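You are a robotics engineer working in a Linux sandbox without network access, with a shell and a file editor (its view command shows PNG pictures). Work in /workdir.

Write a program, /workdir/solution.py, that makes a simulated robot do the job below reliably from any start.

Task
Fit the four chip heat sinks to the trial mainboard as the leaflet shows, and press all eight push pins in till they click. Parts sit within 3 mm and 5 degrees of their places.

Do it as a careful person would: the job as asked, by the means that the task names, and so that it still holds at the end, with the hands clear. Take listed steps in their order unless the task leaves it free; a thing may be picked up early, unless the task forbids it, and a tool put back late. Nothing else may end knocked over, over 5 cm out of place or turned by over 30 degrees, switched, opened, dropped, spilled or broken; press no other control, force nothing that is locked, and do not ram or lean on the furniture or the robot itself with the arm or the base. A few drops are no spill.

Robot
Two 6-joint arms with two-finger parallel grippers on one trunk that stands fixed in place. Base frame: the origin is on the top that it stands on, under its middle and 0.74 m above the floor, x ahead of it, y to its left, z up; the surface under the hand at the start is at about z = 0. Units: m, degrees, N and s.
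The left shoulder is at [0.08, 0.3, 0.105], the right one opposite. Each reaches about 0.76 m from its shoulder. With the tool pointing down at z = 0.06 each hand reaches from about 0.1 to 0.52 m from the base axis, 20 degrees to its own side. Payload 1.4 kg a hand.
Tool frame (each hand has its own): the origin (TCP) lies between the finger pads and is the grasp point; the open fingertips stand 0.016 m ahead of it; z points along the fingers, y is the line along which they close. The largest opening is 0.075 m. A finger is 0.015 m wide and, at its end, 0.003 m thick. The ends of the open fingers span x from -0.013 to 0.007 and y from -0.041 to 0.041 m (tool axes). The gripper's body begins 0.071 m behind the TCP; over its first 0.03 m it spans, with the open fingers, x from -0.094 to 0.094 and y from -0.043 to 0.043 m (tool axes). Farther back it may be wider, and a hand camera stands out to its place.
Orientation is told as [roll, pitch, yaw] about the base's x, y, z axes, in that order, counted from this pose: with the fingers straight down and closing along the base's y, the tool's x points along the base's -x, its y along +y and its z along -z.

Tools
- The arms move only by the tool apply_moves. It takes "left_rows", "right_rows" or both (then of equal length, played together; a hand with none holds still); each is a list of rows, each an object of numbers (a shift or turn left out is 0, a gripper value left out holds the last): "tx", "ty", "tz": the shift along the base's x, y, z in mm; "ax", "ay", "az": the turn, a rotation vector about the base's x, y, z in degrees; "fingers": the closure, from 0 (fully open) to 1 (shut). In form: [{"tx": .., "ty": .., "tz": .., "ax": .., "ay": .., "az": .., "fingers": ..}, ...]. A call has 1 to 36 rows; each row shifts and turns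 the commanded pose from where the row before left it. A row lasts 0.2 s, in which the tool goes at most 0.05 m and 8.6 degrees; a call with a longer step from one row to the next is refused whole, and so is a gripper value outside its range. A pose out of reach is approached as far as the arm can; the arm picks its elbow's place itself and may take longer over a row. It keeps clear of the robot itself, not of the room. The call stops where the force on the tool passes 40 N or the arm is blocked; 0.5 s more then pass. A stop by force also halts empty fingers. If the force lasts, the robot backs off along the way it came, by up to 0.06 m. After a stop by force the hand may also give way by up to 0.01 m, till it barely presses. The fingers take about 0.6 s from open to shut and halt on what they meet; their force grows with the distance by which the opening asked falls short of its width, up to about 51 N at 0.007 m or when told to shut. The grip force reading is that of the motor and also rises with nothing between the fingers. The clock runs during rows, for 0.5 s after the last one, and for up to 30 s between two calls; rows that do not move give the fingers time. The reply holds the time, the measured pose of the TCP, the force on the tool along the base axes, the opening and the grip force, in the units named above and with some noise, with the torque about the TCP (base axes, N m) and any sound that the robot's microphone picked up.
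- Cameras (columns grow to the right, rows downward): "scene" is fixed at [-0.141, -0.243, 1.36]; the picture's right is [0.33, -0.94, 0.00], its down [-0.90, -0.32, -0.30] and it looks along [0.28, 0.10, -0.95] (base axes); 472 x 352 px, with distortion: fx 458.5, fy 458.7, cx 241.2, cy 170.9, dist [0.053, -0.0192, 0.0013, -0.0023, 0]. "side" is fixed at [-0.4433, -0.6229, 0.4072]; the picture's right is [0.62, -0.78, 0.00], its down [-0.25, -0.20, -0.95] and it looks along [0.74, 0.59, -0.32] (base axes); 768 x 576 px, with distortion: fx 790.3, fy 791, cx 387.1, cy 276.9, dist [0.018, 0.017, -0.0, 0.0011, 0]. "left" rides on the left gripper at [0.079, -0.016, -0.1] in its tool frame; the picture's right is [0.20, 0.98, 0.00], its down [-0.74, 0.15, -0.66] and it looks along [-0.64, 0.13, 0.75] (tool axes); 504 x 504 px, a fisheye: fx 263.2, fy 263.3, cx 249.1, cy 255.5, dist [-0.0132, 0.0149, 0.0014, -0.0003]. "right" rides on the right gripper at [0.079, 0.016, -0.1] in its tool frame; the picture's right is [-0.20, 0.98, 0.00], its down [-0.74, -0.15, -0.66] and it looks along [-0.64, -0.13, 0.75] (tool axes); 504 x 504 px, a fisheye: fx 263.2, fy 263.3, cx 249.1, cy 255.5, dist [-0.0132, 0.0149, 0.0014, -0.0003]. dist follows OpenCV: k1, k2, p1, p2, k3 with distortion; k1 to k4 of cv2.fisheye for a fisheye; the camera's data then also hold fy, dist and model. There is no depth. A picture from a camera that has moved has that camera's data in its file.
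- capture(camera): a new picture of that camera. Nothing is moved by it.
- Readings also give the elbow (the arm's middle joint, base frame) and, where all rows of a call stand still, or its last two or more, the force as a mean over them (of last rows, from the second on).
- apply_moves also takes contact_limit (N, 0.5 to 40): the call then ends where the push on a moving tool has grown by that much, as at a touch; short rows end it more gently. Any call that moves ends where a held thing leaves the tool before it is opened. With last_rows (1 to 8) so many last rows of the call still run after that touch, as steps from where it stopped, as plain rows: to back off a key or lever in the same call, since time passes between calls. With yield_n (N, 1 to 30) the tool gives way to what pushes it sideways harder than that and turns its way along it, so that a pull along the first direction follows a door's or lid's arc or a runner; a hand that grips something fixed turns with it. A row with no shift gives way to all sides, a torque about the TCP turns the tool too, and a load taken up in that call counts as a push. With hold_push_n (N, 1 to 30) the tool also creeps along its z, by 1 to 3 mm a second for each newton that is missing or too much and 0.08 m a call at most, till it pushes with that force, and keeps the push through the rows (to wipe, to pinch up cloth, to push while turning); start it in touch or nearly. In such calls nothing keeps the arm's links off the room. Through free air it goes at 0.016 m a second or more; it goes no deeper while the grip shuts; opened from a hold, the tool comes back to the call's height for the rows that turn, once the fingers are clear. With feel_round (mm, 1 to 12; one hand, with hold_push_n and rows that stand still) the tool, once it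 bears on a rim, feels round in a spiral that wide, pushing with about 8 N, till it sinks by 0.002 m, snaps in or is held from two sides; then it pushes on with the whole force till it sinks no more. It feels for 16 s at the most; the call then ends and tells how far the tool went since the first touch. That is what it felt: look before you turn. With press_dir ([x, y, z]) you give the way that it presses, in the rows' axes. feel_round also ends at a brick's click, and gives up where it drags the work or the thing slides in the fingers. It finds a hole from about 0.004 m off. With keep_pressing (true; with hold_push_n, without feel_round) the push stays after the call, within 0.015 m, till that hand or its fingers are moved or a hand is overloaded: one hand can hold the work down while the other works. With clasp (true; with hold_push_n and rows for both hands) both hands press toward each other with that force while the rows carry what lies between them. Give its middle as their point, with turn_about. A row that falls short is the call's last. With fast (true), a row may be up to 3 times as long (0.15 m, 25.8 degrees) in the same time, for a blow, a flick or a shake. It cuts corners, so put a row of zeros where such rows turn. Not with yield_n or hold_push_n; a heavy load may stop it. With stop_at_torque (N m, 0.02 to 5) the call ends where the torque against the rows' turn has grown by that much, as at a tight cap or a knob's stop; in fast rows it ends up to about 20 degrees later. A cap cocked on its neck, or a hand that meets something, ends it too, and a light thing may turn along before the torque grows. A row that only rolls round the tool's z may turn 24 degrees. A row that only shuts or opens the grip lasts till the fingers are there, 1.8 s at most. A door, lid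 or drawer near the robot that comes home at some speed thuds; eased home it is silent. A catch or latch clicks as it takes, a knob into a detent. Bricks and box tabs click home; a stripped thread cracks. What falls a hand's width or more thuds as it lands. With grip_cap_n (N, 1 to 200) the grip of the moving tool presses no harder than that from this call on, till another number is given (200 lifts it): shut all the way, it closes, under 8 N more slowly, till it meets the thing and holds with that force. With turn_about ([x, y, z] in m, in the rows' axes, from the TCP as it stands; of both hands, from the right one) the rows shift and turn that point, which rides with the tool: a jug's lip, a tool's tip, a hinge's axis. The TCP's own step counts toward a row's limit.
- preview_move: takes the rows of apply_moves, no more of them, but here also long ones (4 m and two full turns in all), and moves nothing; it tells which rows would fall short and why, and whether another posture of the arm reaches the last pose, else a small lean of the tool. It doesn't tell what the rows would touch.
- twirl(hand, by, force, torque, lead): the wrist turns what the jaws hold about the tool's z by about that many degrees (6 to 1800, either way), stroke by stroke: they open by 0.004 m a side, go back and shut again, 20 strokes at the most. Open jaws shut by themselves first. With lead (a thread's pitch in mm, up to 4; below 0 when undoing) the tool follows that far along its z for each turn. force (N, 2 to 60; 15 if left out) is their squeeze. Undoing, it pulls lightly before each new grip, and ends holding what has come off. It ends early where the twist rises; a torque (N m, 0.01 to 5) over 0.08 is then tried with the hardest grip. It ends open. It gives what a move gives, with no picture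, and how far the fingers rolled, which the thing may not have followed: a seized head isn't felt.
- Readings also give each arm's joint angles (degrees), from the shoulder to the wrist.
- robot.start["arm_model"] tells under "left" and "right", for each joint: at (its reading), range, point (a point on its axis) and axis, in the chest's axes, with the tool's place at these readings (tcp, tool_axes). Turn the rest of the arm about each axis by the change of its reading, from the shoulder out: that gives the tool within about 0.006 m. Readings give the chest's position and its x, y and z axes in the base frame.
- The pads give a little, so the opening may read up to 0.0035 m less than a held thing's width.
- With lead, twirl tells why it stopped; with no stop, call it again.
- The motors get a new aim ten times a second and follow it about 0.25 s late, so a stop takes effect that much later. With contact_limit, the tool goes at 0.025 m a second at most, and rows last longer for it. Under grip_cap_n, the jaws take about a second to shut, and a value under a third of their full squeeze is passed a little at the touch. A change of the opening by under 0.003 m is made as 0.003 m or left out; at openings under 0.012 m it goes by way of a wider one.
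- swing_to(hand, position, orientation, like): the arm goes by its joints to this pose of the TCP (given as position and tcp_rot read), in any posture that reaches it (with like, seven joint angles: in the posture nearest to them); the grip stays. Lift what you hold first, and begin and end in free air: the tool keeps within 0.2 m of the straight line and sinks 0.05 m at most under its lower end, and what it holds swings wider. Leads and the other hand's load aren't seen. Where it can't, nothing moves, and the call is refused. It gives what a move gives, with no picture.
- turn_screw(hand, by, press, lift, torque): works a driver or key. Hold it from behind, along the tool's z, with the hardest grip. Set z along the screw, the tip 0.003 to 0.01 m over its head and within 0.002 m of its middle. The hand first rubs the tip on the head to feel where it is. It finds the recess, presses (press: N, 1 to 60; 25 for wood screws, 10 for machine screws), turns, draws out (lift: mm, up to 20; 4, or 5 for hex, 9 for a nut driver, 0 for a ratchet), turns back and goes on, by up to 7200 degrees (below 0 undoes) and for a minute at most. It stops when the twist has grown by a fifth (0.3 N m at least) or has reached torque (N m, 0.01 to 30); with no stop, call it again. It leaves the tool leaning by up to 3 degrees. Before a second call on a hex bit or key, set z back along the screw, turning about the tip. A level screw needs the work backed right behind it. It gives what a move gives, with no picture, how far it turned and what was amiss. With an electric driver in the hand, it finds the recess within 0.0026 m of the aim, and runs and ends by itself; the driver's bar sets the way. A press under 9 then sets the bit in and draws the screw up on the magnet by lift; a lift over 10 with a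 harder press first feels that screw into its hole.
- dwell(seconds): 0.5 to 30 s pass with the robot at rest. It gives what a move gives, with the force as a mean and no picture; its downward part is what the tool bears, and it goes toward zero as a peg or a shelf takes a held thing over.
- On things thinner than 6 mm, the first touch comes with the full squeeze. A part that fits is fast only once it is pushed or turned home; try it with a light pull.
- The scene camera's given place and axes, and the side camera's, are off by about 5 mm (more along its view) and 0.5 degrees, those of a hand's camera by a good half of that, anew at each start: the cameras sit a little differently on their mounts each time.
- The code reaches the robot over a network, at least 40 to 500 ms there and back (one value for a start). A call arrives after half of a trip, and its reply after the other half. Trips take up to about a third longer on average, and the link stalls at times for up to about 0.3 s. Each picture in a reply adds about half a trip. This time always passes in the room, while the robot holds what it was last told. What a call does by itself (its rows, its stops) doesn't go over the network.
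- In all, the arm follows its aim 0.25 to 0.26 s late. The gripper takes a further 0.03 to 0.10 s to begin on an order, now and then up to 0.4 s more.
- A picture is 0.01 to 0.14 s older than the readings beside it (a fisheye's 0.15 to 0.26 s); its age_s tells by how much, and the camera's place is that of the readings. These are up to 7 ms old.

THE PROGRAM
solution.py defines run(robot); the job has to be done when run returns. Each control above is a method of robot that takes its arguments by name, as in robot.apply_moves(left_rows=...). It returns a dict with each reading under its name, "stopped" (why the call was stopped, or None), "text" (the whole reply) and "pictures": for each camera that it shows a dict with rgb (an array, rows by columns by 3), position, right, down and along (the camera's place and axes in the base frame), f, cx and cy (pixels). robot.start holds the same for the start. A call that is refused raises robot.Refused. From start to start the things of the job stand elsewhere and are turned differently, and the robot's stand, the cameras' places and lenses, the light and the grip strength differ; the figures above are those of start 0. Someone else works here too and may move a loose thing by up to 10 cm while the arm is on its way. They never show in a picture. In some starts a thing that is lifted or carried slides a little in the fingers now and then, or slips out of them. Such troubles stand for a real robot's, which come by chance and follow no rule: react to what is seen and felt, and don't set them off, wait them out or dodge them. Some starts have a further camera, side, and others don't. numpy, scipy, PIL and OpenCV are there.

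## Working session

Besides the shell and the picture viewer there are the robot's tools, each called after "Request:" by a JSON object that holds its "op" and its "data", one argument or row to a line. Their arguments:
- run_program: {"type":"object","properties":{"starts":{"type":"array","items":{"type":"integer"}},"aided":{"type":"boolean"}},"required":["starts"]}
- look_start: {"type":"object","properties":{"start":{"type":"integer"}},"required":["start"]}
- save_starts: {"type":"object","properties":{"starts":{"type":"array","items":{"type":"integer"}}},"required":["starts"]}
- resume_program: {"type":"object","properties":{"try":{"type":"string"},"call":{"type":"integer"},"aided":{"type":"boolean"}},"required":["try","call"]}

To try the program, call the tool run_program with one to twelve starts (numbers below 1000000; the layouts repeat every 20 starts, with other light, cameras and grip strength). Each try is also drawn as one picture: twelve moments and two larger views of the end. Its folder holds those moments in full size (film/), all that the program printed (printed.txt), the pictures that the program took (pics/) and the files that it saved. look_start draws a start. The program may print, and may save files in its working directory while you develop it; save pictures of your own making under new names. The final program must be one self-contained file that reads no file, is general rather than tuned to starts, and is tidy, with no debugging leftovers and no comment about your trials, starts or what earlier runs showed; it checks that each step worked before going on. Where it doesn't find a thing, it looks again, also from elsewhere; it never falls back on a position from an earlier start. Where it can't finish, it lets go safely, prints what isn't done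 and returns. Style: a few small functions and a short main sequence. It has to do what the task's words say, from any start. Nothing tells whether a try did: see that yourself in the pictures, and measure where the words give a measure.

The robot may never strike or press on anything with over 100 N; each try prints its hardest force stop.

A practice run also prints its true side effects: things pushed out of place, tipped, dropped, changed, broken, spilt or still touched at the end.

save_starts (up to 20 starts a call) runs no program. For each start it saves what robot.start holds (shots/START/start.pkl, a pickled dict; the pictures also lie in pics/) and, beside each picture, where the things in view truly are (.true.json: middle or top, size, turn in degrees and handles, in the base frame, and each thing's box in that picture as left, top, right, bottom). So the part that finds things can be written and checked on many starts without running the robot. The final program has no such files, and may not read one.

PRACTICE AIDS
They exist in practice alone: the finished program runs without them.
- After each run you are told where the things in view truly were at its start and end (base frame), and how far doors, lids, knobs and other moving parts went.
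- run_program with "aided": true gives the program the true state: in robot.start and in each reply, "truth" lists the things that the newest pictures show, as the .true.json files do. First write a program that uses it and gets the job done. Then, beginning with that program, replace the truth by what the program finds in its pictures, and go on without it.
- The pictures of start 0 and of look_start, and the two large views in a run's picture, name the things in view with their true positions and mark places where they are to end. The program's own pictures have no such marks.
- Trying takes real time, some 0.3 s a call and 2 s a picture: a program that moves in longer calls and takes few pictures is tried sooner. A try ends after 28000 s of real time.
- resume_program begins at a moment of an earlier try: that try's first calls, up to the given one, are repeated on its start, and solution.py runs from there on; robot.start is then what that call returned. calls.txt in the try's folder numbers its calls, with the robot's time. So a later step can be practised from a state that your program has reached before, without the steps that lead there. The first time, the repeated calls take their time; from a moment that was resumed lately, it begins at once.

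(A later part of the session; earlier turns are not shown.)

```bash
cd /workdir; sed -n 1060,1400p /tmp/f.py
```

```text
        white = np.log(np.minimum(r, b) + 20)
        return (blurred(white, 1.25) - blurred(white, 3.5)) * (depth_in(shown) > 4 * CELL)
    light = np.median(b[shown])
    mask = shown & {"black": np.maximum(r, b) < 0.4 * light, "gold": r > 1.6 * b, "blue": b > 1.65 * g,
                    "silver": (np.ptp([r, g, b], axis=0) < 0.2 * b) & (b > 0.3 * light)}[kind]
    return blurred(mask, 6) - blurred(mask, 18)


def spots(bench, views, kinds):
    """For each kind, the places on the table or board that are worth a closer look, the best first."""
    floor = blurred(paint(carry(bench.board, board_parts()[:2])) + bench.rack, 3)
    sums, weights, half = dict.fromkeys(kinds, 0), 1e-9, np.s_[::2, ::2]
    for view in views:
        rgb, distance = (chart[half] for chart in from_above(view, floor + 6 * MM))
        weight = np.maximum(0, 0.42 - distance) ** 3
        sums = {kind: sums[kind] + weight * likeness(kind, rgb, distance < 1) for kind in kinds}
        weights = weights + weight
    ground, free, found = GROUND[half] + floor[half][..., None] * Z, depth_in(bench.relief > TALL)[half] < 0.02, {}
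    for kind in kinds:
        chart = (sums[kind] / weights * free).astype(np.float32)
        peaks = (chart > 0.06) & (chart == cv2.dilate(chart, np.ones((7, 7))))
        found[kind] = ground[peaks][np.argsort(-chart[peaks])]
    return found


def nearest(views, point, count=4):
    views = [view for view in views if view.shows(view.project(point + grid(*[[-0.012, 0.012]] * 2, [0]))).all()]
    return sorted(views, key=lambda view: norm(view.place[:3, 3] - point))[:count]


def contrast(thing, views, places):
    """How well the part's marks stand out in the views, for each of the places."""
    scores = []
    for group in thing.marks():
        steps = []
        for view in views:
            on, off = (view.project(carry(places, points)) for points in group)
            a, b = view.sample(on), view.sample(off)
            steps.append(np.tanh(3 * (a - b) @ TINTS[thing.kind] / ((a + b).mean(-1) / 2 + 20)) * (view.shows(on) & view.shows(off)))
        scores.append(np.maximum(np.mean(steps, (0, 2)), 0))
    return np.sqrt(scores[0] * scores[1])


def refine(thing, views, spread, reaches=(4, 3, 2, 2)):
    """Fits the part to the views, starting from its place; gives the share of its edges that were found."""
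    start = thing.place
    x, share, _ = fit(views, thing.edges, lambda x: nudged(start, x), spread, reaches)
    thing.place = nudged(start, x)
    return share


def search(thing, views, places, play):
    """Puts the part at the best of the places, after trying more of them round the better ones."""
    for size in (0.5, 0.2):
        best = places[np.argsort(-contrast(thing, views, places))[:20]]
        places = np.vstack([best, nudged(best.repeat(30, 0), RANDOM.normal(0, size * play, (30 * len(best), 6)))])
    scores = contrast(thing, views, places)
    thing.place = places[scores.argmax()]
    return scores.max()


def examine(kind, views, spot, fallen=False):
    """The best fit of a part of that kind near the spot; its merit tells how sure that is."""
    thing, views = Pin() if kind == "pin" else (FallenSink if fallen else Sink)(kind), nearest(views, spot)
    thing.merit = 0
    if views and search(thing, views, thing.guesses(spot), thing.play) > 0.6 * thing.sure:
        refine(thing, views, thing.play)
        place, merits = thing.place, []
        for view in views[:3]:
            merits.append(refine(thing, [view], thing.play / 4, (3, 2)) * contrast(thing, [view], thing.place[None])[0])
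            thing.place = place
        thing.merit = np.mean(sorted(merits)[-2:])
    return thing


def on_board(bench, thing):
    return (np.abs(carry(inv(bench.board) @ thing.place, all_over(thing.parts))[:, :2]) < CARRIER_SIZE / 2).all(1).any()


def find_rack(bench, views):
    """Pins may lie close against their rack, so its walls have to be known exactly."""
    for place in oblongs(opened(np.isclose(bench.relief, LOW), 0.016), [0.07, 0.148]):
        rack, near = Rack(place), nearest(views, place[:3, 3], 6)
        share = len(near) and refine(rack, near, np.r_[8 * MM, 8 * MM, 0.3 * MM, 0.1 * DEG, 0.1 * DEG, 5 * DEG], (14, 9, 5, 3, 2))
        if share > 0.35:
            bench.rack = paint(carry(rack.rest(rack.place), rack.parts))
            bench.draw_relief()


def support(bench, thing):
    """The greatest height at which the part can lie where it is."""
    return at(bench.relief, carry(thing.place, all_over(thing.parts))).max() + thing.lies + max(1.5 * MM, thing.play[2] / 2)


def is_new(thing, known):
    return all(norm((thing.place - other.place)[:2, 3]) > 7 * MM for other in known)


def credit(bench, thing):
    """How sure it is that the part is there and is none of those that are known: 1 and more is sure."""
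    if not thing.merit or not is_new(thing, bench.things):
        return 0
    hover = max(0, thing.place[2, 3] - support(bench, thing) - 1.5 * MM)
    return (thing.merit - hover / 0.03) / thing.sure - 0.15 * on_board(bench, thing)


def look_closer(bench, point, count):
    return [hide_fingers(view) for view in close_views(bench, bench.arms[int(point[1] < 0)], point[None], count)]


def whiteness(views, point):
    """The share of the views that show something as white and as tall as a pin's head at the point."""
    head = point + np.outer([-3 * MM, 0, 3 * MM], Z)
    colours = [view.sample(view.project(head[None])) for view in nearest(views, point, 12)]
    return np.mean([(np.ptp(rgb, axis=-1) < 0.25 * rgb.max(-1)).all() and rgb.min() > 60 for rgb in colours] or [0])


def find_standing(bench, views):
    """Adds the pins that stand in holes where a sink has yet to go."""
    fitted = [thing.kind for thing in bench.things if thing.fitted]
    for sink in (Sink(kind) for kind in SINKS if kind not in fitted):
        for hole in sink.holes:
            pin = Pin(bench.board @ sink.seat @ shift(hole + (POINT - SUNK) * Z) @ DOWN)
            head, pin.merit = pin.place[:3, 3], whiteness(views, pin.place[:3, 3])
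            if "pin" in bench.missing() and pin.merit > 0.7 and is_new(pin, bench.things) and whiteness(look_closer(bench, head, 5), head) == 1:
                bench.things.append(pin)


def find_things(bench, views):
    """Adds what the views show of the parts that are still missing; what is in doubt is looked at from near by."""
    for kind, places in spots(bench, views, bench.missing()).items():
        found = [examine(kind, [view for view in views if not bench.hidden(spot, view.place)], spot)
                 for spot in places[:200 if kind == "pin" else 35]]
        doubted = []
        for thing in sorted(found, key=lambda thing: -credit(bench, thing)):
            if kind not in bench.missing() or credit(bench, thing) < 0.5 or not is_new(thing, doubted) or len(doubted) > 5:
                continue
            if credit(bench, thing) < 1:
                doubted.append(thing)
                spot = thing.place[:3, 3] - thing.lies * Z
                thing = examine(kind, look_closer(bench, spot, 3), spot, on_board(bench, thing))
            if credit(bench, thing) > 0.75:
                thing.place[2, 3] = min(thing.place[2, 3], support(bench, thing))
                bench.things.append(thing)
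    bench.draw_relief()


def look_for_parts(bench, near=None, views=()):
    """Searches the whole table, or the ground near a point, for the parts that are missing."""
    walls = (bench.rack > 0.01) | (bench.relief > TALL)
    ground = np.vstack([GROUND[::30, ::30][~walls[::30, ::30]], GROUND[grown(walls, 5 * MM) & ~grown(walls, 4 * MM)][::13]])
    ground = ground[(np.abs(ground - 0.32 * X) < [0.28, 0.67, 1]).all(1) & (near is None or norm((ground - near)[:, :2]) < 0.14)]
    views = list(views)
    for arm in bench.arms:
        wanted = ground[(ground[:, 1] * arm.side > -0.02) & (norm((ground - arm.pivots[0])[:, :2]) > 0.09)]
        views += survey(bench, arm, wanted) if len(wanted) else []
    for view in views:
        bench.note_ground(view)
    bench.draw_relief()
    if not bench.rack.any():
        find_rack(bench, views)
    if views:
        find_standing(bench, views)
        find_things(bench, views)


def look_round(bench):
    """Finds the board, learns the arms' errors from it, and finds the parts."""
    for turned in (0.3, 1):
        for arm in bench.arms:
            bench.park(arm, turned)
        view = bench.overview()
    bench.board = bench.rough_board = find_board(view)
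    bench.draw_relief()
    views = calibrate(bench)
    for view in views:
        bench.note_ground(view)
    bench.draw_relief()
    look_for_parts(bench, None, views)


def find_again(bench):
    """Looks for what has been moved or dropped: first where it was last known, then everywhere."""
    for near in ([] if bench.last_place is None else [bench.last_place]) + [None]:
        if bench.missing():
            look_for_parts(bench, near)


# ---------------------------------------------------------------- planning grasps

NO, POOR, FAIR, GOOD = -99.0, -3.0, 2.0, 2.7  # marks for the room and reach that a move has
Way = namedtuple("Way", "mark thing arm grasp gap above")


def approach(arm, poses, body, charts, lift):
    """Postures at least that far above the tool poses, and marks for the room on the way straight down."""
    q, marks = arm.solve(poses), np.full(len(poses), NO)
    can = arm.margin(q) > DEG
    if can.any():
        room, margin = headroom(arm, q[can], body, charts), arm.margin(q[can])
        cramp = np.maximum(0, 0.055 - own_room(arm, carry(poses[can], body), arm.chain(q[can])[2]))
        strain = 3 * np.maximum(0, np.abs(q[can, 2] - 88 * DEG) - 38 * DEG) + 40 * cramp
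        lifts = np.maximum(np.clip(0.016 - room[-1], 0.03, 0.12), np.broadcast_to(lift, len(poses))[can])
        q[can] = arm.solve(shift(np.outer(lifts, Z)) @ poses[can], q[can])
        free = (room[0] > -5 * MM) & (headroom(arm, q[can], body, charts)[-1] > 0.01)
        marks[can] = np.where(free, [1, 1, 0.7, 0.4] @ np.clip(1.5 + room / MM, 0, 1) + np.minimum(0, room[0] / MM + 1.5)
                              + 6 * np.minimum(margin, arm.margin(q[can])).clip(0, 0.1) - strain, NO)
    return q, marks


def lift_for(thing, places, charts):
    """How far the part has to rise from each place to be clear of all round it."""
    points = carry(places, all_over(thing.parts))
    return (at(charts[WIDTHS[-1]], points) - points[..., 2]).max(-1) + 0.014


def alike(poses, pose, distance, angle):
    return norm(between(poses, pose) / np.repeat([distance, angle], 3)) < 1


def best_of(bench, ways):
    """The best of the ways that the robot allows; one that it barely allows is marked down."""
    best, barred = Way(NO, *[None] * 5), []
    for way in sorted(ways, key=lambda way: -way.mark):
        arm, goal = way.arm, way.thing.rest(way.thing.place) @ way.grasp
        if way.mark < max(POOR, best.mark):
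            break
        if any(other is arm and alike(pose, goal, 3 * MM, 5 * DEG) for other, pose in barred):
            continue
        bench.park(bench.other(arm))
        if abs(arm.gap - way.gap) > 6 * MM:
            arm.grip(way.gap)
        if arm.may_reach(way.above, goal, 5.5 * MM):
            return way
        if best.mark < POOR and arm.may_reach(way.above, goal, 1.5 * MM):
            best = way._replace(mark=max(POOR, way.mark - 1.5))
        barred.append((arm, goal))
    return best


class Planner:
    """Weighs ways to take one part."""

    def __init__(self, bench, thing):
        self.thing, self.failed, self.charts = thing, bench.failed, {arm: bench.heights(arm, thing) for arm in bench.arms}

    def holds(self, arm, place):
        """For each of the part's grasps at that place, the posture above it and a mark."""
        grasps, gaps, marks = self.thing.grasps()
        above, charts = np.zeros((len(grasps), 6)), self.charts[arm]
        for gap in np.unique(gaps) if norm(place[:3, 3] - arm.pivots[0]) < 0.7 else []:
            same = gaps == gap
            above[same], room = approach(arm, place @ grasps[same], arm.body(gap), charts, lift_for(self.thing, place, charts))
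            marks[same] += room - NO
        marks += NO
        for failed in self.failed:
            marks -= 0.3 * np.maximum(0, marks - POOR) * alike(place @ grasps, failed, 20 * MM, 25 * DEG)
        return above, marks

    def ways(self, onward=None, place=None):
        """The ways to take the part; onward marks, for each arm and grasp, how the job can go on from it."""
        ways, (grasps, gaps, _) = [], self.thing.grasps()
        for arm in self.charts:
            above, first = self.holds(arm, self.thing.rest(self.thing.place if place is None else place))
            second = onward[arm] if onward else first
            marks = 0.9 * np.minimum(first, second) + 0.1 * np.maximum(first, second)
            ways += [Way(marks[k], self.thing, arm, grasps[k], gaps[k], above[k]) for k in np.flatnonzero(marks > 3 * POOR)]
        return ways


def places_for(bench, arm, thing, places, gap):
    """For each of the places of a held part, the posture above it and a mark."""
    charts = bench.heights(arm)
    return approach(arm, places @ inv(thing.held), arm.body(gap), charts, lift_for(thing, places, charts))


def free_spots(bench, thing):
    """Places on the bare table with room for the part, those that both arms reach easily first."""
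    room = bench.free_room()
    spots = grid(np.arange(0.1, 0.45, 0.035), np.arange(-0.42, 0.43, 0.035), [0])
    spots = spots[at(room, spots) > norm(np.vstack(thing.parts)[:, :2]).max() + 0.025 * (1 + (thing.kind == "pin")) - 0.012]
    near, far = np.sort([norm(spots - arm.pivots[0]) for arm in bench.arms], 0)
    return spots[np.argsort(np.maximum(far, 0.38) - 0.3 * at(room, spots).clip(0, 0.08) + (near < 0.22) - 2 * norm(spots).clip(0, 0.19))]


# ---------------------------------------------------------------- handling

RELEASE = 9 * MM
NUDGES = np.c_[[0, 1.3, -1.3, 0, 0, 2.4, -2.4], [0, 0, 0, 1.2, -1.2, 0, 0], [0] * 7] * MM  # round a hole that was missed


def spot_again(thing, view):
    """Fits a part near where it is thought to be, and tells whether it is there."""
    expected, play, fits = thing.place, thing.play * [1, 1, 0.2, 0.3, 0.3, 1], []
    search(thing, [view], nudged(expected, RANDOM.normal(0, play * [1, 1, 1, 1, 1, 0.5], (1500, 6))), play)
    for thing.place in (thing.place, expected):
        share = refine(thing, [view], thing.play * [1, 1, 0.3, 0.2, 0.2, 1], (5, 3, 2, 2))
        fits.append((share, contrast(thing, [view], thing.place[None])[0], thing.place))
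    share, score, thing.place = max(fits, key=lambda found: found[0] * (0.3 + found[1]))
    return share > 0.45 and share * (0.3 + score) > 0.25


def board_in(bench, view):
    """The correction of the board's pose for the arm in the posture in which it took the view."""
    load = view.arm.load
    for part in bench.bodies() + (list(carry(view.arm.tool @ load.held, load.parts)) if load else []):
        view.hide(part)
    seen, share, _ = fit_camera([view], board_edges, bench.board, (3 * MM, 0.5 * DEG), (10, 5, 3, 2))
    return view.place @ seen @ inv(bench.board) if share > 0.3 else np.eye(4)


def come_down(arm, goal, clear):
    """Lines the tool up that far above the pose, and lowers it gently; tells how far it stays above."""
    over = shift(clear * Z) @ goal
    arm.glide(over)
    arm.settle(over)
    for beyond in (1.3 * MM, 3.3 * MM, 5.3 * MM):
        arm.glide(shift(-beyond * Z) @ goal, 3 * MM, contact_limit=25)
        if arm.off(goal)[2] < 1.4 * MM:
            break
    return arm.off(goal)[2]


def aim_at(bench, arm, place, clear):
    """Holds the part that far over a place on the board and looks; gives the tool's pose for that place."""
    goal = place @ inv(arm.load.held)
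    arm.glide(shift(clear * Z) @ goal)
    return board_in(bench, hide_fingers(arm.look())) @ goal


def measure(arm, edges, guesses, spread, doubt):
    """Finds how the part sits in the fingers, from several guesses; doubt holds against far changes."""
    view, tool, before, fits = hide_fingers(arm.look()), arm.tool, arm.load.held, []
    for guess in guesses:
        x, share, _ = fit([view], edges, lambda x: tool @ nudged(guess, x), spread, (7, 5, 3, 2, 2))
        change = norm(between(before, nudged(guess, x)) / spread)
        fits.append((share - doubt * min(change, 4), share, nudged(guess, x)))
    _, share, held = max(fits, key=lambda found: found[0])
    if share < 0.45:
        raise Trouble(f"the {arm.load.kind} part is not seen well in the fingers")
    arm.load.held = held
```

```bash
cd /workdir; sed -n 1400,1700p /tmp/f.py
```

```text
    arm.load.held = held


def go_up(arm, above):
    """Lifts the tool straight up to the height of that posture."""
    arm.rise(arm.chain(above)[0][2, 3])


def check_hold(arm):
    if not arm.holds():
        raise Trouble(f"the {arm.hand} hand does not hold the {arm.load.kind} part")


def carry_to(bench, arm, posture):
    bench.travel(arm, posture)
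    check_hold(arm)


def look_at(bench, arm, thing, above):
    """Ends in the posture above the part, and tells whether the part is there; looks from aside if a wall hides it."""
    points, stop = thing.place[:3, 3] + grid([-5, 5], [-5, 5], [0]) * MM, above
    if bench.hidden(points, arm.chain(above)[0] @ arm.mount).any():
        q, distance = bench.viewpoints(arm, points, above)
        stop = np.vstack([q, above])[np.r_[norm(q - above) + 5 * distance.max(1), 9].argmin()]
    bench.travel(arm, stop)
    view = hide_fingers(arm.look())
    if (stop != above).any():
        bench.travel(arm, above)
    if head_up(thing.place):
        thing.place = board_in(bench, view) @ thing.place
    return head_up(thing.place) or spot_again(thing, view)


def pick(bench, way):
    _, thing, arm, grasp, gap, above = way
    bench.park(bench.other(arm))
    arm.grip(gap)
    there = look_at(bench, arm, thing, above)
    bench.things.remove(thing)
    bench.last_place = thing.place[:3, 3]
    if not there:
        raise Trouble(f"the {thing.kind} part is no longer where it was")
    place = thing.rest(thing.place)
    bench.failed.append(place @ grasp)
    if thing.kind == "pin" and inv(grasp)[0, 3] > 2 * MM:  # the fingers come down beside a wall and slide up to it
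        arm.glide(shift(8 * MM * Z) @ place @ grasp)
        grasp = grasp @ shift((inv(grasp)[0, 3] - 1.5 * MM) * X)
    if come_down(arm, shift((thing.kind != "pin") * MM * Z) @ place @ grasp, 8 * MM) > 3.5 * MM:
        raise Trouble(f"the fingers do not get down round the {thing.kind} part")
    arm.grip(0)
    arm.load, thing.held = thing, inv(arm.tool) @ place
    thing.held[1, 3] = inv(grasp)[1, 3]
    go_up(arm, above)
    check_hold(arm)
    bench.failed.pop()


def let_go(bench, arm, above, opening=RELEASE):
    arm.follow([arm.q], rest=1)
    thing, arm.load = arm.load, None
    thing.place = arm.tool @ thing.held
    bench.things.append(thing)
    arm.grip(arm.gap + opening)
    go_up(arm, above)


def set_down(bench, arm, onward=None):
    """Lays the held part on the table, at a free place from which it can be taken well."""
    thing = arm.load
    planner, spots = Planner(bench, thing), free_spots(bench, thing)[:60]
    sunk = min(0, carry(thing.lying() @ inv(thing.held), arm.body(arm.gap + RELEASE))[:, 2].min())
    places = (shift(spots - sunk * Z)[:, None] @ spin(np.outer(np.arange(0, 360, 30) * DEG, Z))).reshape(-1, 4, 4) @ thing.lying()
    above, marks = places_for(bench, arm, thing, places, arm.gap + RELEASE)
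    order = np.argsort(np.arange(len(places)) // 12 * 0.1 + RANDOM.random(len(places)) - marks.clip(max=GOOD))[:20]
    best, hope = (NO / 2, -1), min(GOOD, max(m.max() for m in onward.values())) if onward else GOOD
    for k in order[marks[order] > NO / 2]:
        best = max(best, (min(marks[k], max([way.mark for way in planner.ways(onward, places[k])] + [-10 - 10 * abs(places[k, 1, 3])])), k))
        if best[0] >= hope:
            break
    k = best[1]
    if k < 0:
        raise Trouble(f"there is no place to lay the {thing.kind} part down")
    carry_to(bench, arm, above[k])
    if come_down(arm, places[k] @ inv(thing.held), 6 * MM) > 6 * MM and thing.kind != "pin":
        bench.relief[grown(paint(carry(places[k], thing.parts)) > 0, 0.01)] = LOW
        raise Trouble(f"something is in the way of the {thing.kind} part")
    let_go(bench, arm, above[k])


def fetch(bench, things, onward):
    """Takes up one of the parts in a grasp that suits the next step, laying it elsewhere first if need be."""
    hope = min(FAIR, max(marks.max() for marks in onward.values()))
    for relays in range(3):
        planners = [Planner(bench, thing) for thing in things]
        way = best_of(bench, [way for planner in planners for way in planner.ways(onward)])
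        if way.mark > hope - 0.4 or relays == 2:
            break
        relay = best_of(bench, [way for planner in planners for way in planner.ways()])
        if relay.mark < max(POOR, way.mark + 0.4):
            break
        pick(bench, relay)
        set_down(bench, relay.arm, onward)
    if way.mark < POOR:
        bench.things, bench.last_place = [thing for thing in bench.things if thing not in things], things[0].place[:3, 3]
        raise Trouble(f"the {things[0].kind} part cannot be taken where it lies")
    pick(bench, way)
    return way.arm


# ---------------------------------------------------------------- sinks

def measure_sink(arm):
    guesses = nudged(arm.load.held, grid([-3 * MM, 0, 3 * MM], [0], [-3 * MM, 0, 3 * MM], [0], [-7 * DEG, 0, 7 * DEG], [0]))
    measure(arm, arm.load.edges, guesses, np.r_[1.5 * MM, 0.3 * MM, 1.2 * MM, 0.5 * DEG, 1.2 * DEG, 0.5 * DEG], 0.025)


def check_seat(bench, arm, sink, seat):
    """Looks whether the sink lies flat between its guides."""
    view = hide_fingers(arm.look())
    shown, sink.place = view.open.copy(), seat
    correction = board_in(bench, view)
    view.open, sink.place = shown, correction @ seat
    share = refine(sink, [view], np.r_[[2 * MM] * 3, 0.3 * DEG, 0.3 * DEG, 3 * DEG], (5, 4, 3, 2, 2))
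    sink.place = inv(correction) @ sink.place
    miss = between(seat, sink.place)
    if share > 0.48 and norm(miss[:3]) < 2.1 * MM and norm(miss[3:]) < 3 * DEG:
        sink.place, sink.fitted = seat, True


def seat_sink(bench, arm, seats):
    """Lowers the held sink between its guides."""
    sink = arm.load
    above, marks = places_for(bench, arm, sink, seats, arm.gap + RELEASE)
    seat, above = seats[marks.argmax()], above[marks.argmax()]
    if marks.max() < POOR:
        raise Trouble(f"the {arm.hand} arm cannot reach the {sink.kind} sink's seat")
    carry_to(bench, arm, above)
    for nudge in 0.7 * NUDGES[[0, 0, 0, 1, 2, 3, 4]]:
        measure_sink(arm)
        point = sink.held[:3, 3]
        goal = shift(nudge) @ aim_at(bench, arm, seat, 11 * MM)
        arm.settle(shift(8 * MM * Z) @ goal, point)
        arm.settle(goal, point, tries=1)
        arm.press(goal, point, 6)
        if arm.off(goal, point)[2] < 1.5 * MM:
            let_go(bench, arm, above)
            return check_seat(bench, arm, sink, seat)
        go_up(arm, above)
        check_hold(arm)
    raise Trouble(f"the {sink.kind} sink does not go down between its guides")


def fit_sink(bench, kind):
    """Brings a sink onto its chip, unless it is there already."""
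    for _ in range(4):
        for sink in bench.loose(kind):
            seats, planner = bench.board @ sink.seat @ spin(np.outer([0, np.pi], Z)), Planner(bench, sink)
            onward = {arm: np.max([planner.holds(arm, seat)[1] for seat in seats], 0) for arm in bench.arms}
            seat_sink(bench, fetch(bench, [sink], onward), seats)
    if kind in bench.missing() or bench.loose(kind):
        raise Trouble(f"the {kind} sink is not on its chip")


# ---------------------------------------------------------------- pins

STATION = np.radians([68, -16, 132, 20, 95, -93])  # where a hand shows its pin to the other one
BARB = 5 * MM  # how far above its place a pin stands until it clicks
DRIFT = np.array([-1.0, 0, -0.4]) * MM  # how far the head creeps in the fingers as the pin swings


def slant(pin):
    """The angle between the held pin and the fingers, toward the camera's side."""
    return np.arctan2(pin.held[0, 2], pin.held[2, 2])


def peg(arm, angle, back=0.0):
    """Where the corner of the other hand's finger stands across the pin's way, at that angle round the pin's head."""
    point = arm.load.held[:3, 3] + 0.02 * np.array([np.sin(angle), 0, np.cos(angle)]) + arm.side * (back - 7 * MM) * Y
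    return arm.tool @ frame(point, [-X, -arm.side * Z, -arm.side * Y])


def swing_pin(bench, arm, goal):
    """Holds the pin lightly by its head while the other hand pushes it round; both hands give way as it does."""
    helper, pin = bench.other(arm), arm.load
    start, corner, yielded = slant(pin), shift([FINGER_FACE, arm.side * 0.03, TIP]), np.zeros(3)
    pin.held = shift(pin.held[:3, 3] + DRIFT * (start - goal)) @ spin(goal * Y)
    carry_to(bench, arm, STATION)
    helper.grip(0.06)
    bench.travel(helper, helper.solve(peg(arm, start + 35 * DEG, 0.08) @ inv(corner)))
    helper.glide(peg(arm, start + 35 * DEG) @ inv(corner))
    arm.grip(0, 2)
    for angle in np.r_[np.linspace(start, goal, 6), [goal] * 4]:
        helper.follow([helper.solve(shift(yielded) @ peg(arm, angle) @ inv(corner), helper.q)], contact_limit=30)
        arm.read(helper.reply)
        x, _, z = (inv(arm.tool @ pin.held) @ helper.tool @ corner)[:3, 3]
        if x < 1.5 * MM:
            break
        yielded += 0.5 * (peg(arm, angle) - helper.tool @ corner)[:3, 3]
    helper.glide(peg(arm, goal + 35 * DEG) @ inv(corner))
    arm.grip(0)
    helper.glide(peg(arm, goal + 35 * DEG, 0.08) @ inv(corner))
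    bench.park(helper)


def over_bare_table(bench, arm):
    """Postures in which the camera sees the held part against the bare table, the best first."""
    q = bench.postures(arm)
    tools = arm.chain(q)[0]
    eyes = (tools @ arm.mount)[:, None, :3, 3]
    rays = carry(tools @ arm.load.held, all_over(arm.load.parts)) - eyes
    room = at(bench.free_room(), eyes - rays * eyes[..., 2:] / np.minimum(rays[..., 2:], -MM)).min(1)
    return q[np.argsort(0.003 * norm(q - arm.q) - room.clip(0, 0.025))]


def measure_pin(bench, arm):
    pin = arm.load
    carry_to(bench, arm, over_bare_table(bench, arm)[0])
    guesses = shift(pin.held[:3, 3]) @ spin(np.outer(np.radians([-15, 0, 10, 20, 28, 36, 44, 52, 65, 80]), Y))
    measure(arm, pin.held_edges, guesses, np.r_[1.5 * MM, 0.2 * MM, 1.5 * MM, 0.5 * DEG, 15 * DEG, 0.5 * DEG], 0.02)


def open_holes(bench):
    """The poses of the pins that are still to be fitted, those beside the tallest sinks first."""
    sinks = sorted((thing for thing in bench.things if thing.fitted and thing.kind != "pin"), key=lambda sink: -sink.body[2])
    holes = [sink.place @ shift(hole + (EAR[2] + POINT - SUNK) * Z) @ DOWN for sink in sinks for hole in sink.holes]
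    return [hole for hole in holes if all(norm((hole - thing.place)[:3, 3]) > 5 * MM for thing in bench.things if thing.fitted)]


def way_in(bench, arm, pin, hole):
    """The mark, the pin's pose and the posture above it, for the best heading of the hand at a hole."""
    places = hole @ spin(np.outer(np.arange(0, 360, 7.5) * DEG, Z))
    above, marks = places_for(bench, arm, pin, places, 10.5 * MM)
    k = RANDOM.normal(marks + 0.1 * (np.roll(marks, 1) + np.roll(marks, -1)).clip(0), 0.04).argmax()
    return marks[k], places[k], above[k]


def ways_onward(bench, hole):
    """For each arm and grasp of a lying pin, a mark for swinging it and bringing it to the hole."""
    pin = Pin()
    pin.held, held = shift([-1.5 * MM, 0, 10 * MM]) @ spin(SLANT * Y), inv(pin.grasps()[0])
    swings = (np.abs(np.arctan2(held[:, 0, 2], held[:, 2, 2]) - 78 * DEG) < 25 * DEG) & (held[:, 2, 3] < 12 * MM) & (np.abs(held[:, 1, 2]) < 0.5)
    return {arm: np.where(swings, way_in(bench, arm, pin, hole)[0], NO) for arm in bench.arms}


def press_pin(arm, goal, point):
    """Feels for the hole, and presses the harder the deeper the pin is in; tells whether it found the hole."""
    clicks = arm.clicks
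    arm.settle(shift((SUNK + 2.5 * MM) * Z) @ goal, point)
    arm.settle(shift((SUNK - 3 * MM) * Z) @ goal, point, tries=1)
    for force, highest in zip([2, 7, 11, 15, 19, 23], np.array([10, 7.5, 7, 7, 7, 7]) * MM):
        arm.press(shift(BARB * Z) @ goal, point, force)
        off = arm.off(goal, point)
        if arm.clicks > clicks or norm(off[:2]) > (4 + 0.2 * force) * MM:
            break
        if off[2] > highest:
            return False
    return True


def insert_pin(bench, arm, holes):
    """Presses the held pin into the first of the holes that the hand has room for; tells whether it clicked."""
    pin = arm.load
    mark, place, above = max((way_in(bench, arm, pin, hole) for hole in holes), key=lambda way: min(way[0], 1.4))
    if mark < -0.5:
        raise Trouble("the hand has no room at a hole with the pin held like this")
    carry_to(bench, arm, above)
    point, clicks = carry(pin.held, [POINT * Z])[0], arm.clicks
    goal = aim_at(bench, arm, place, SUNK + 5 * MM)
    for nudge in NUDGES:
        found = press_pin(arm, shift(place[:3, :3] @ nudge) @ goal, point)
        if arm.clicks > clicks:
            let_go(bench, arm, above, 4.5 * MM)
            pin.place, pin.fitted = place, True
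            return True
        arm.rise(goal[2, 3] + SUNK + 3 * MM)
        check_hold(arm)
        if found:
            break
    go_up(arm, above)
    return False


def fit_pin(bench):
    """Takes a lying pin, turns it along the fingers and presses it into a hole."""
    holes = open_holes(bench)
    if not bench.loose("pin"):
        raise Trouble("no more pins are in sight")
    arm = fetch(bench, bench.loose("pin"), ways_onward(bench, holes[0]))
    for less in np.radians([-3, 4, 8, 12]):
        if slant(arm.load) > SLANT + 12 * DEG:
            swing_pin(bench, arm, SLANT - less)
        measure_pin(bench, arm)
        if slant(arm.load) < SLANT + 12 * DEG and insert_pin(bench, arm, holes):
            return
    raise Trouble("the pin does not go in")


# ---------------------------------------------------------------- the job

def clear_board(bench):
    """Lays the pins that lie or stand on the board or its carrier onto the table."""
```

```bash
cd /workdir; cat dev/sub.py; cp -r src dev/src_before_tidy; grep -n '.\{121,\}' src/*.py | grep -v 'LOG(' | cut -c1-220; grep -n 'LOG\|before = self.told\|ok = arm\|r = adjust' src/*.py | wc -l
```

```text
def sub(f,*pairs):
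    f='/workdir/src/'+f if '/' not in f else f
    s=open(f).read()
    for a,b in pairs:
        assert a in s,(f,a)
        s=s.replace(a,b)
    open(f,'w').write(s)
def span(f,a,b,new):
    f='/workdir/src/'+f if '/' not in f else f
    s=open(f).read(); i=s.index(a); j=s.index(b,i+1) if b else len(s)
    open(f,'w').write(s[:i]+new+s[j:])
src/c_shapes.py:17:    [15.5, -8, 2.8], [8, -15.5, 4.1], [0, -23, 5.5], [-12, -34, 7.6], [-30, -53, 15], [-52, -90, 24], [-60, -94, 24]]) * MM
src/c_shapes.py:37:        parts += [box(foot, [*body[:2] - 6 * MM, CHIP_TOP])] + [box(foot + s * hole, [0.01, 0.01, CHIP_TOP]) for s in (1, -1)]
src/c_shapes.py:122:        yaw, tilt, aside, spare = grid(np.radians([0, 90, 180, 270]), np.radians([-38, -30, -20, -10, 0, 10, 20, 30, 38]),
src/c_shapes.py:166:    parts = [box(z * MM * Z, np.array(size) * MM) for z, size in ((-4.5, [9, 9, 9]), (4.5, [7, 7, 12]), (16.5, [3, 3, 11]))]
src/c_shapes.py:175:                for s in (1, -1) for a, ra, b, rb, n in ((-4, 5, 4, 5, 5), (18, 1.6, 24.5, 1.6, 5), (24.5, 1.6, 27, 0.7, 1))]
src/c_shapes.py:204:        poses = spin(np.outer(roll + np.pi * (angle < 0), Z)) @ spin(np.outer(-angle, Y)) @ shift(np.outer(depth, -MM * Z) - PINCH)
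src/c_shapes.py:205:        across = poses, gap * MM, -np.abs(roll) - 0.7 * np.abs(np.abs(angle) - 80 * DEG) - 0.4 * depth - 0.6 * (gap < 18)
src/c_shapes.py:210:        way, level, lean, aside, depth = grid([-1, 1], np.radians([0, 6]), np.radians([-30, -20, -10, -4, 0, 4, 10, 20, 30]),
src/c_shapes.py:212:        poses = spin(np.outer(level, Y)) @ spin(np.outer(lean, Z)) @ spin(np.outer(way, 90 * DEG * X)) @ spin(-90 * DEG * Y)
src/d_arm.py:75:        return np.nan_to_num((np.minimum(q - self.limits[0], self.limits[1] - q) - np.abs(self.errors[:6])).min(-1), nan=-1)
src/d_arm.py:132:        """Asks whether the robot, which keeps clear of itself, would go from that posture down to the pose and round it."""
src/d_arm.py:187:        path = self.solve(shift(np.outer(np.linspace(0, lift, int(abs(lift) / (8 * MM)) + 2)[1:], Z)) @ self.tool, self.q)
src/e_bench.py:130:        charts = {width: np.maximum(chart, 0.026) for width, chart in self.heights(arm, None, WIDTHS[-1:], self.other(arm).q).items()}
src/e_bench.py:203:    return np.minimum(distance_to(points, foot - 0.07 * Y, foot + 0.07 * Y), distance_to(points, pivots[..., 1, :], pivots[..., 2, :]))
src/e_bench.py:220:    return where * RANDOM.uniform(0.2, 1, (count, 1, 1)) * np.radians(RANDOM.normal([0, -8, 0, 0, 0, 0], [12, 20, 25, 20, 12, 15], (count, 1, 6)))
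src/f_calibrate.py:88:                seen, share, covariance = fit_camera([view], board_edges, bench.board, (10 * MM, 3 * DEG), (30, 20, 10, 5, 3, 2))
src/g_find.py:45:            steps.append(np.tanh(3 * (a - b) @ TINTS[thing.kind] / ((a + b).mean(-1) / 2 + 20)) * (view.shows(on) & view.shows(off)))
src/g_find.py:90:        share = len(near) and refine(rack, near, np.r_[8 * MM, 8 * MM, 0.3 * MM, 0.1 * DEG, 0.1 * DEG, 5 * DEG], (14, 9, 5, 3, 2))
src/g_find.py:99:    return at(bench.relief, carry(thing.place, all_over(thing.parts))).max() + thing.lies + max(1.5 * MM, thing.play[2] / 2)
src/g_find.py:132:            if "pin" in bench.missing() and pin.merit > 0.7 and is_new(pin, bench.things) and whiteness(look_closer(bench, head, 5), head) == 1:
src/g_find.py:144:            if kind not in bench.missing() or credit(bench, thing) < 0.5 or not is_new(thing, doubted) or len(doubted) > 5:
src/g_find.py:161:    ground = np.vstack([GROUND[::30, ::30][~walls[::30, ::30]], GROUND[grown(walls, 5 * MM) & ~grown(walls, 4 * MM)][::13]])
src/g_find.py:162:    ground = ground[(np.abs(ground - 0.32 * X) < [0.28, 0.67, 1]).all(1) & (near is None or norm((ground - near)[:, :2]) < 0.14)]
src/h_handle.py:18:        marks[can] = np.where(free, [1, 1, 0.7, 0.4] @ np.clip(1.5 + room / MM, 0, 1) + np.minimum(0, room[0] / MM + 1.5)
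src/h_handle.py:58:        self.thing, self.failed, self.charts = thing, bench.failed, {arm: bench.heights(arm, thing) for arm in bench.arms}
src/h_handle.py:66:            above[same], room = approach(arm, place @ grasps[same], arm.body(gap), charts, lift_for(self.thing, place, charts))
src/h_handle.py:80:            ways += [Way(marks[k], self.thing, arm, grasps[k], gaps[k], above[k]) for k in np.flatnonzero(marks > 3 * POOR)]
src/h_handle.py:94:    spots = spots[at(room, spots) > norm(np.vstack(thing.parts)[:, :2]).max() + 0.025 * (1 + (thing.kind == "pin")) - 0.012]
src/h_handle.py:96:    return spots[np.argsort(np.maximum(far, 0.38) - 0.3 * at(room, spots).clip(0, 0.08) + (near < 0.22) - 2 * norm(spots).clip(0, 0.19))]
src/h_handle.py:102:NUDGES = np.c_[[0, 1.3, -1.3, 0, 0, 2.4, -2.4], [0, 0, 0, 1.2, -1.2, 0, 0], [0] * 7] * MM  # round a hole that was missed
src/h_handle.py:231:    places = (shift(spots - sunk * Z)[:, None] @ spin(np.outer(np.arange(0, 360, 30) * DEG, Z))).reshape(-1, 4, 4) @ thing.lying()
src/h_handle.py:236:        best = max(best, (min(marks[k], max([way.mark for way in planner.ways(onward, places[k])] + [-10 - 10 * abs(places[k, 1, 3])])), k))
src/h_handle.py:264:        bench.things, bench.last_place = [thing for thing in bench.things if thing not in things], things[0].place[:3, 3]
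src/h_handle.py:273:    guesses = nudged(arm.load.held, grid([-3 * MM, 0, 3 * MM], [0], [-3 * MM, 0, 3 * MM], [0], [-7 * DEG, 0, 7 * DEG], [0]))
src/i_pins.py:65:    sinks = sorted((thing for thing in bench.things if thing.fitted and thing.kind != "pin"), key=lambda sink: -sink.body[2])
src/i_pins.py:67:    return [hole for hole in holes if all(norm((hole - thing.place)[:3, 3]) > 5 * MM for thing in bench.things if thing.fitted)]
src/i_pins.py:82:    swings = (np.abs(np.arctan2(held[:, 0, 2], held[:, 2, 2]) - 78 * DEG) < 25 * DEG) & (held[:, 2, 3] < 12 * MM) & (np.abs(held[:, 1, 2]) < 0.5)
src/j_main.py:80:    print(f"Not fitted: {still_to_fit(bench)}" if still_to_fit(bench) else "All four sinks are seated and all eight pins have clicked.")
32
```

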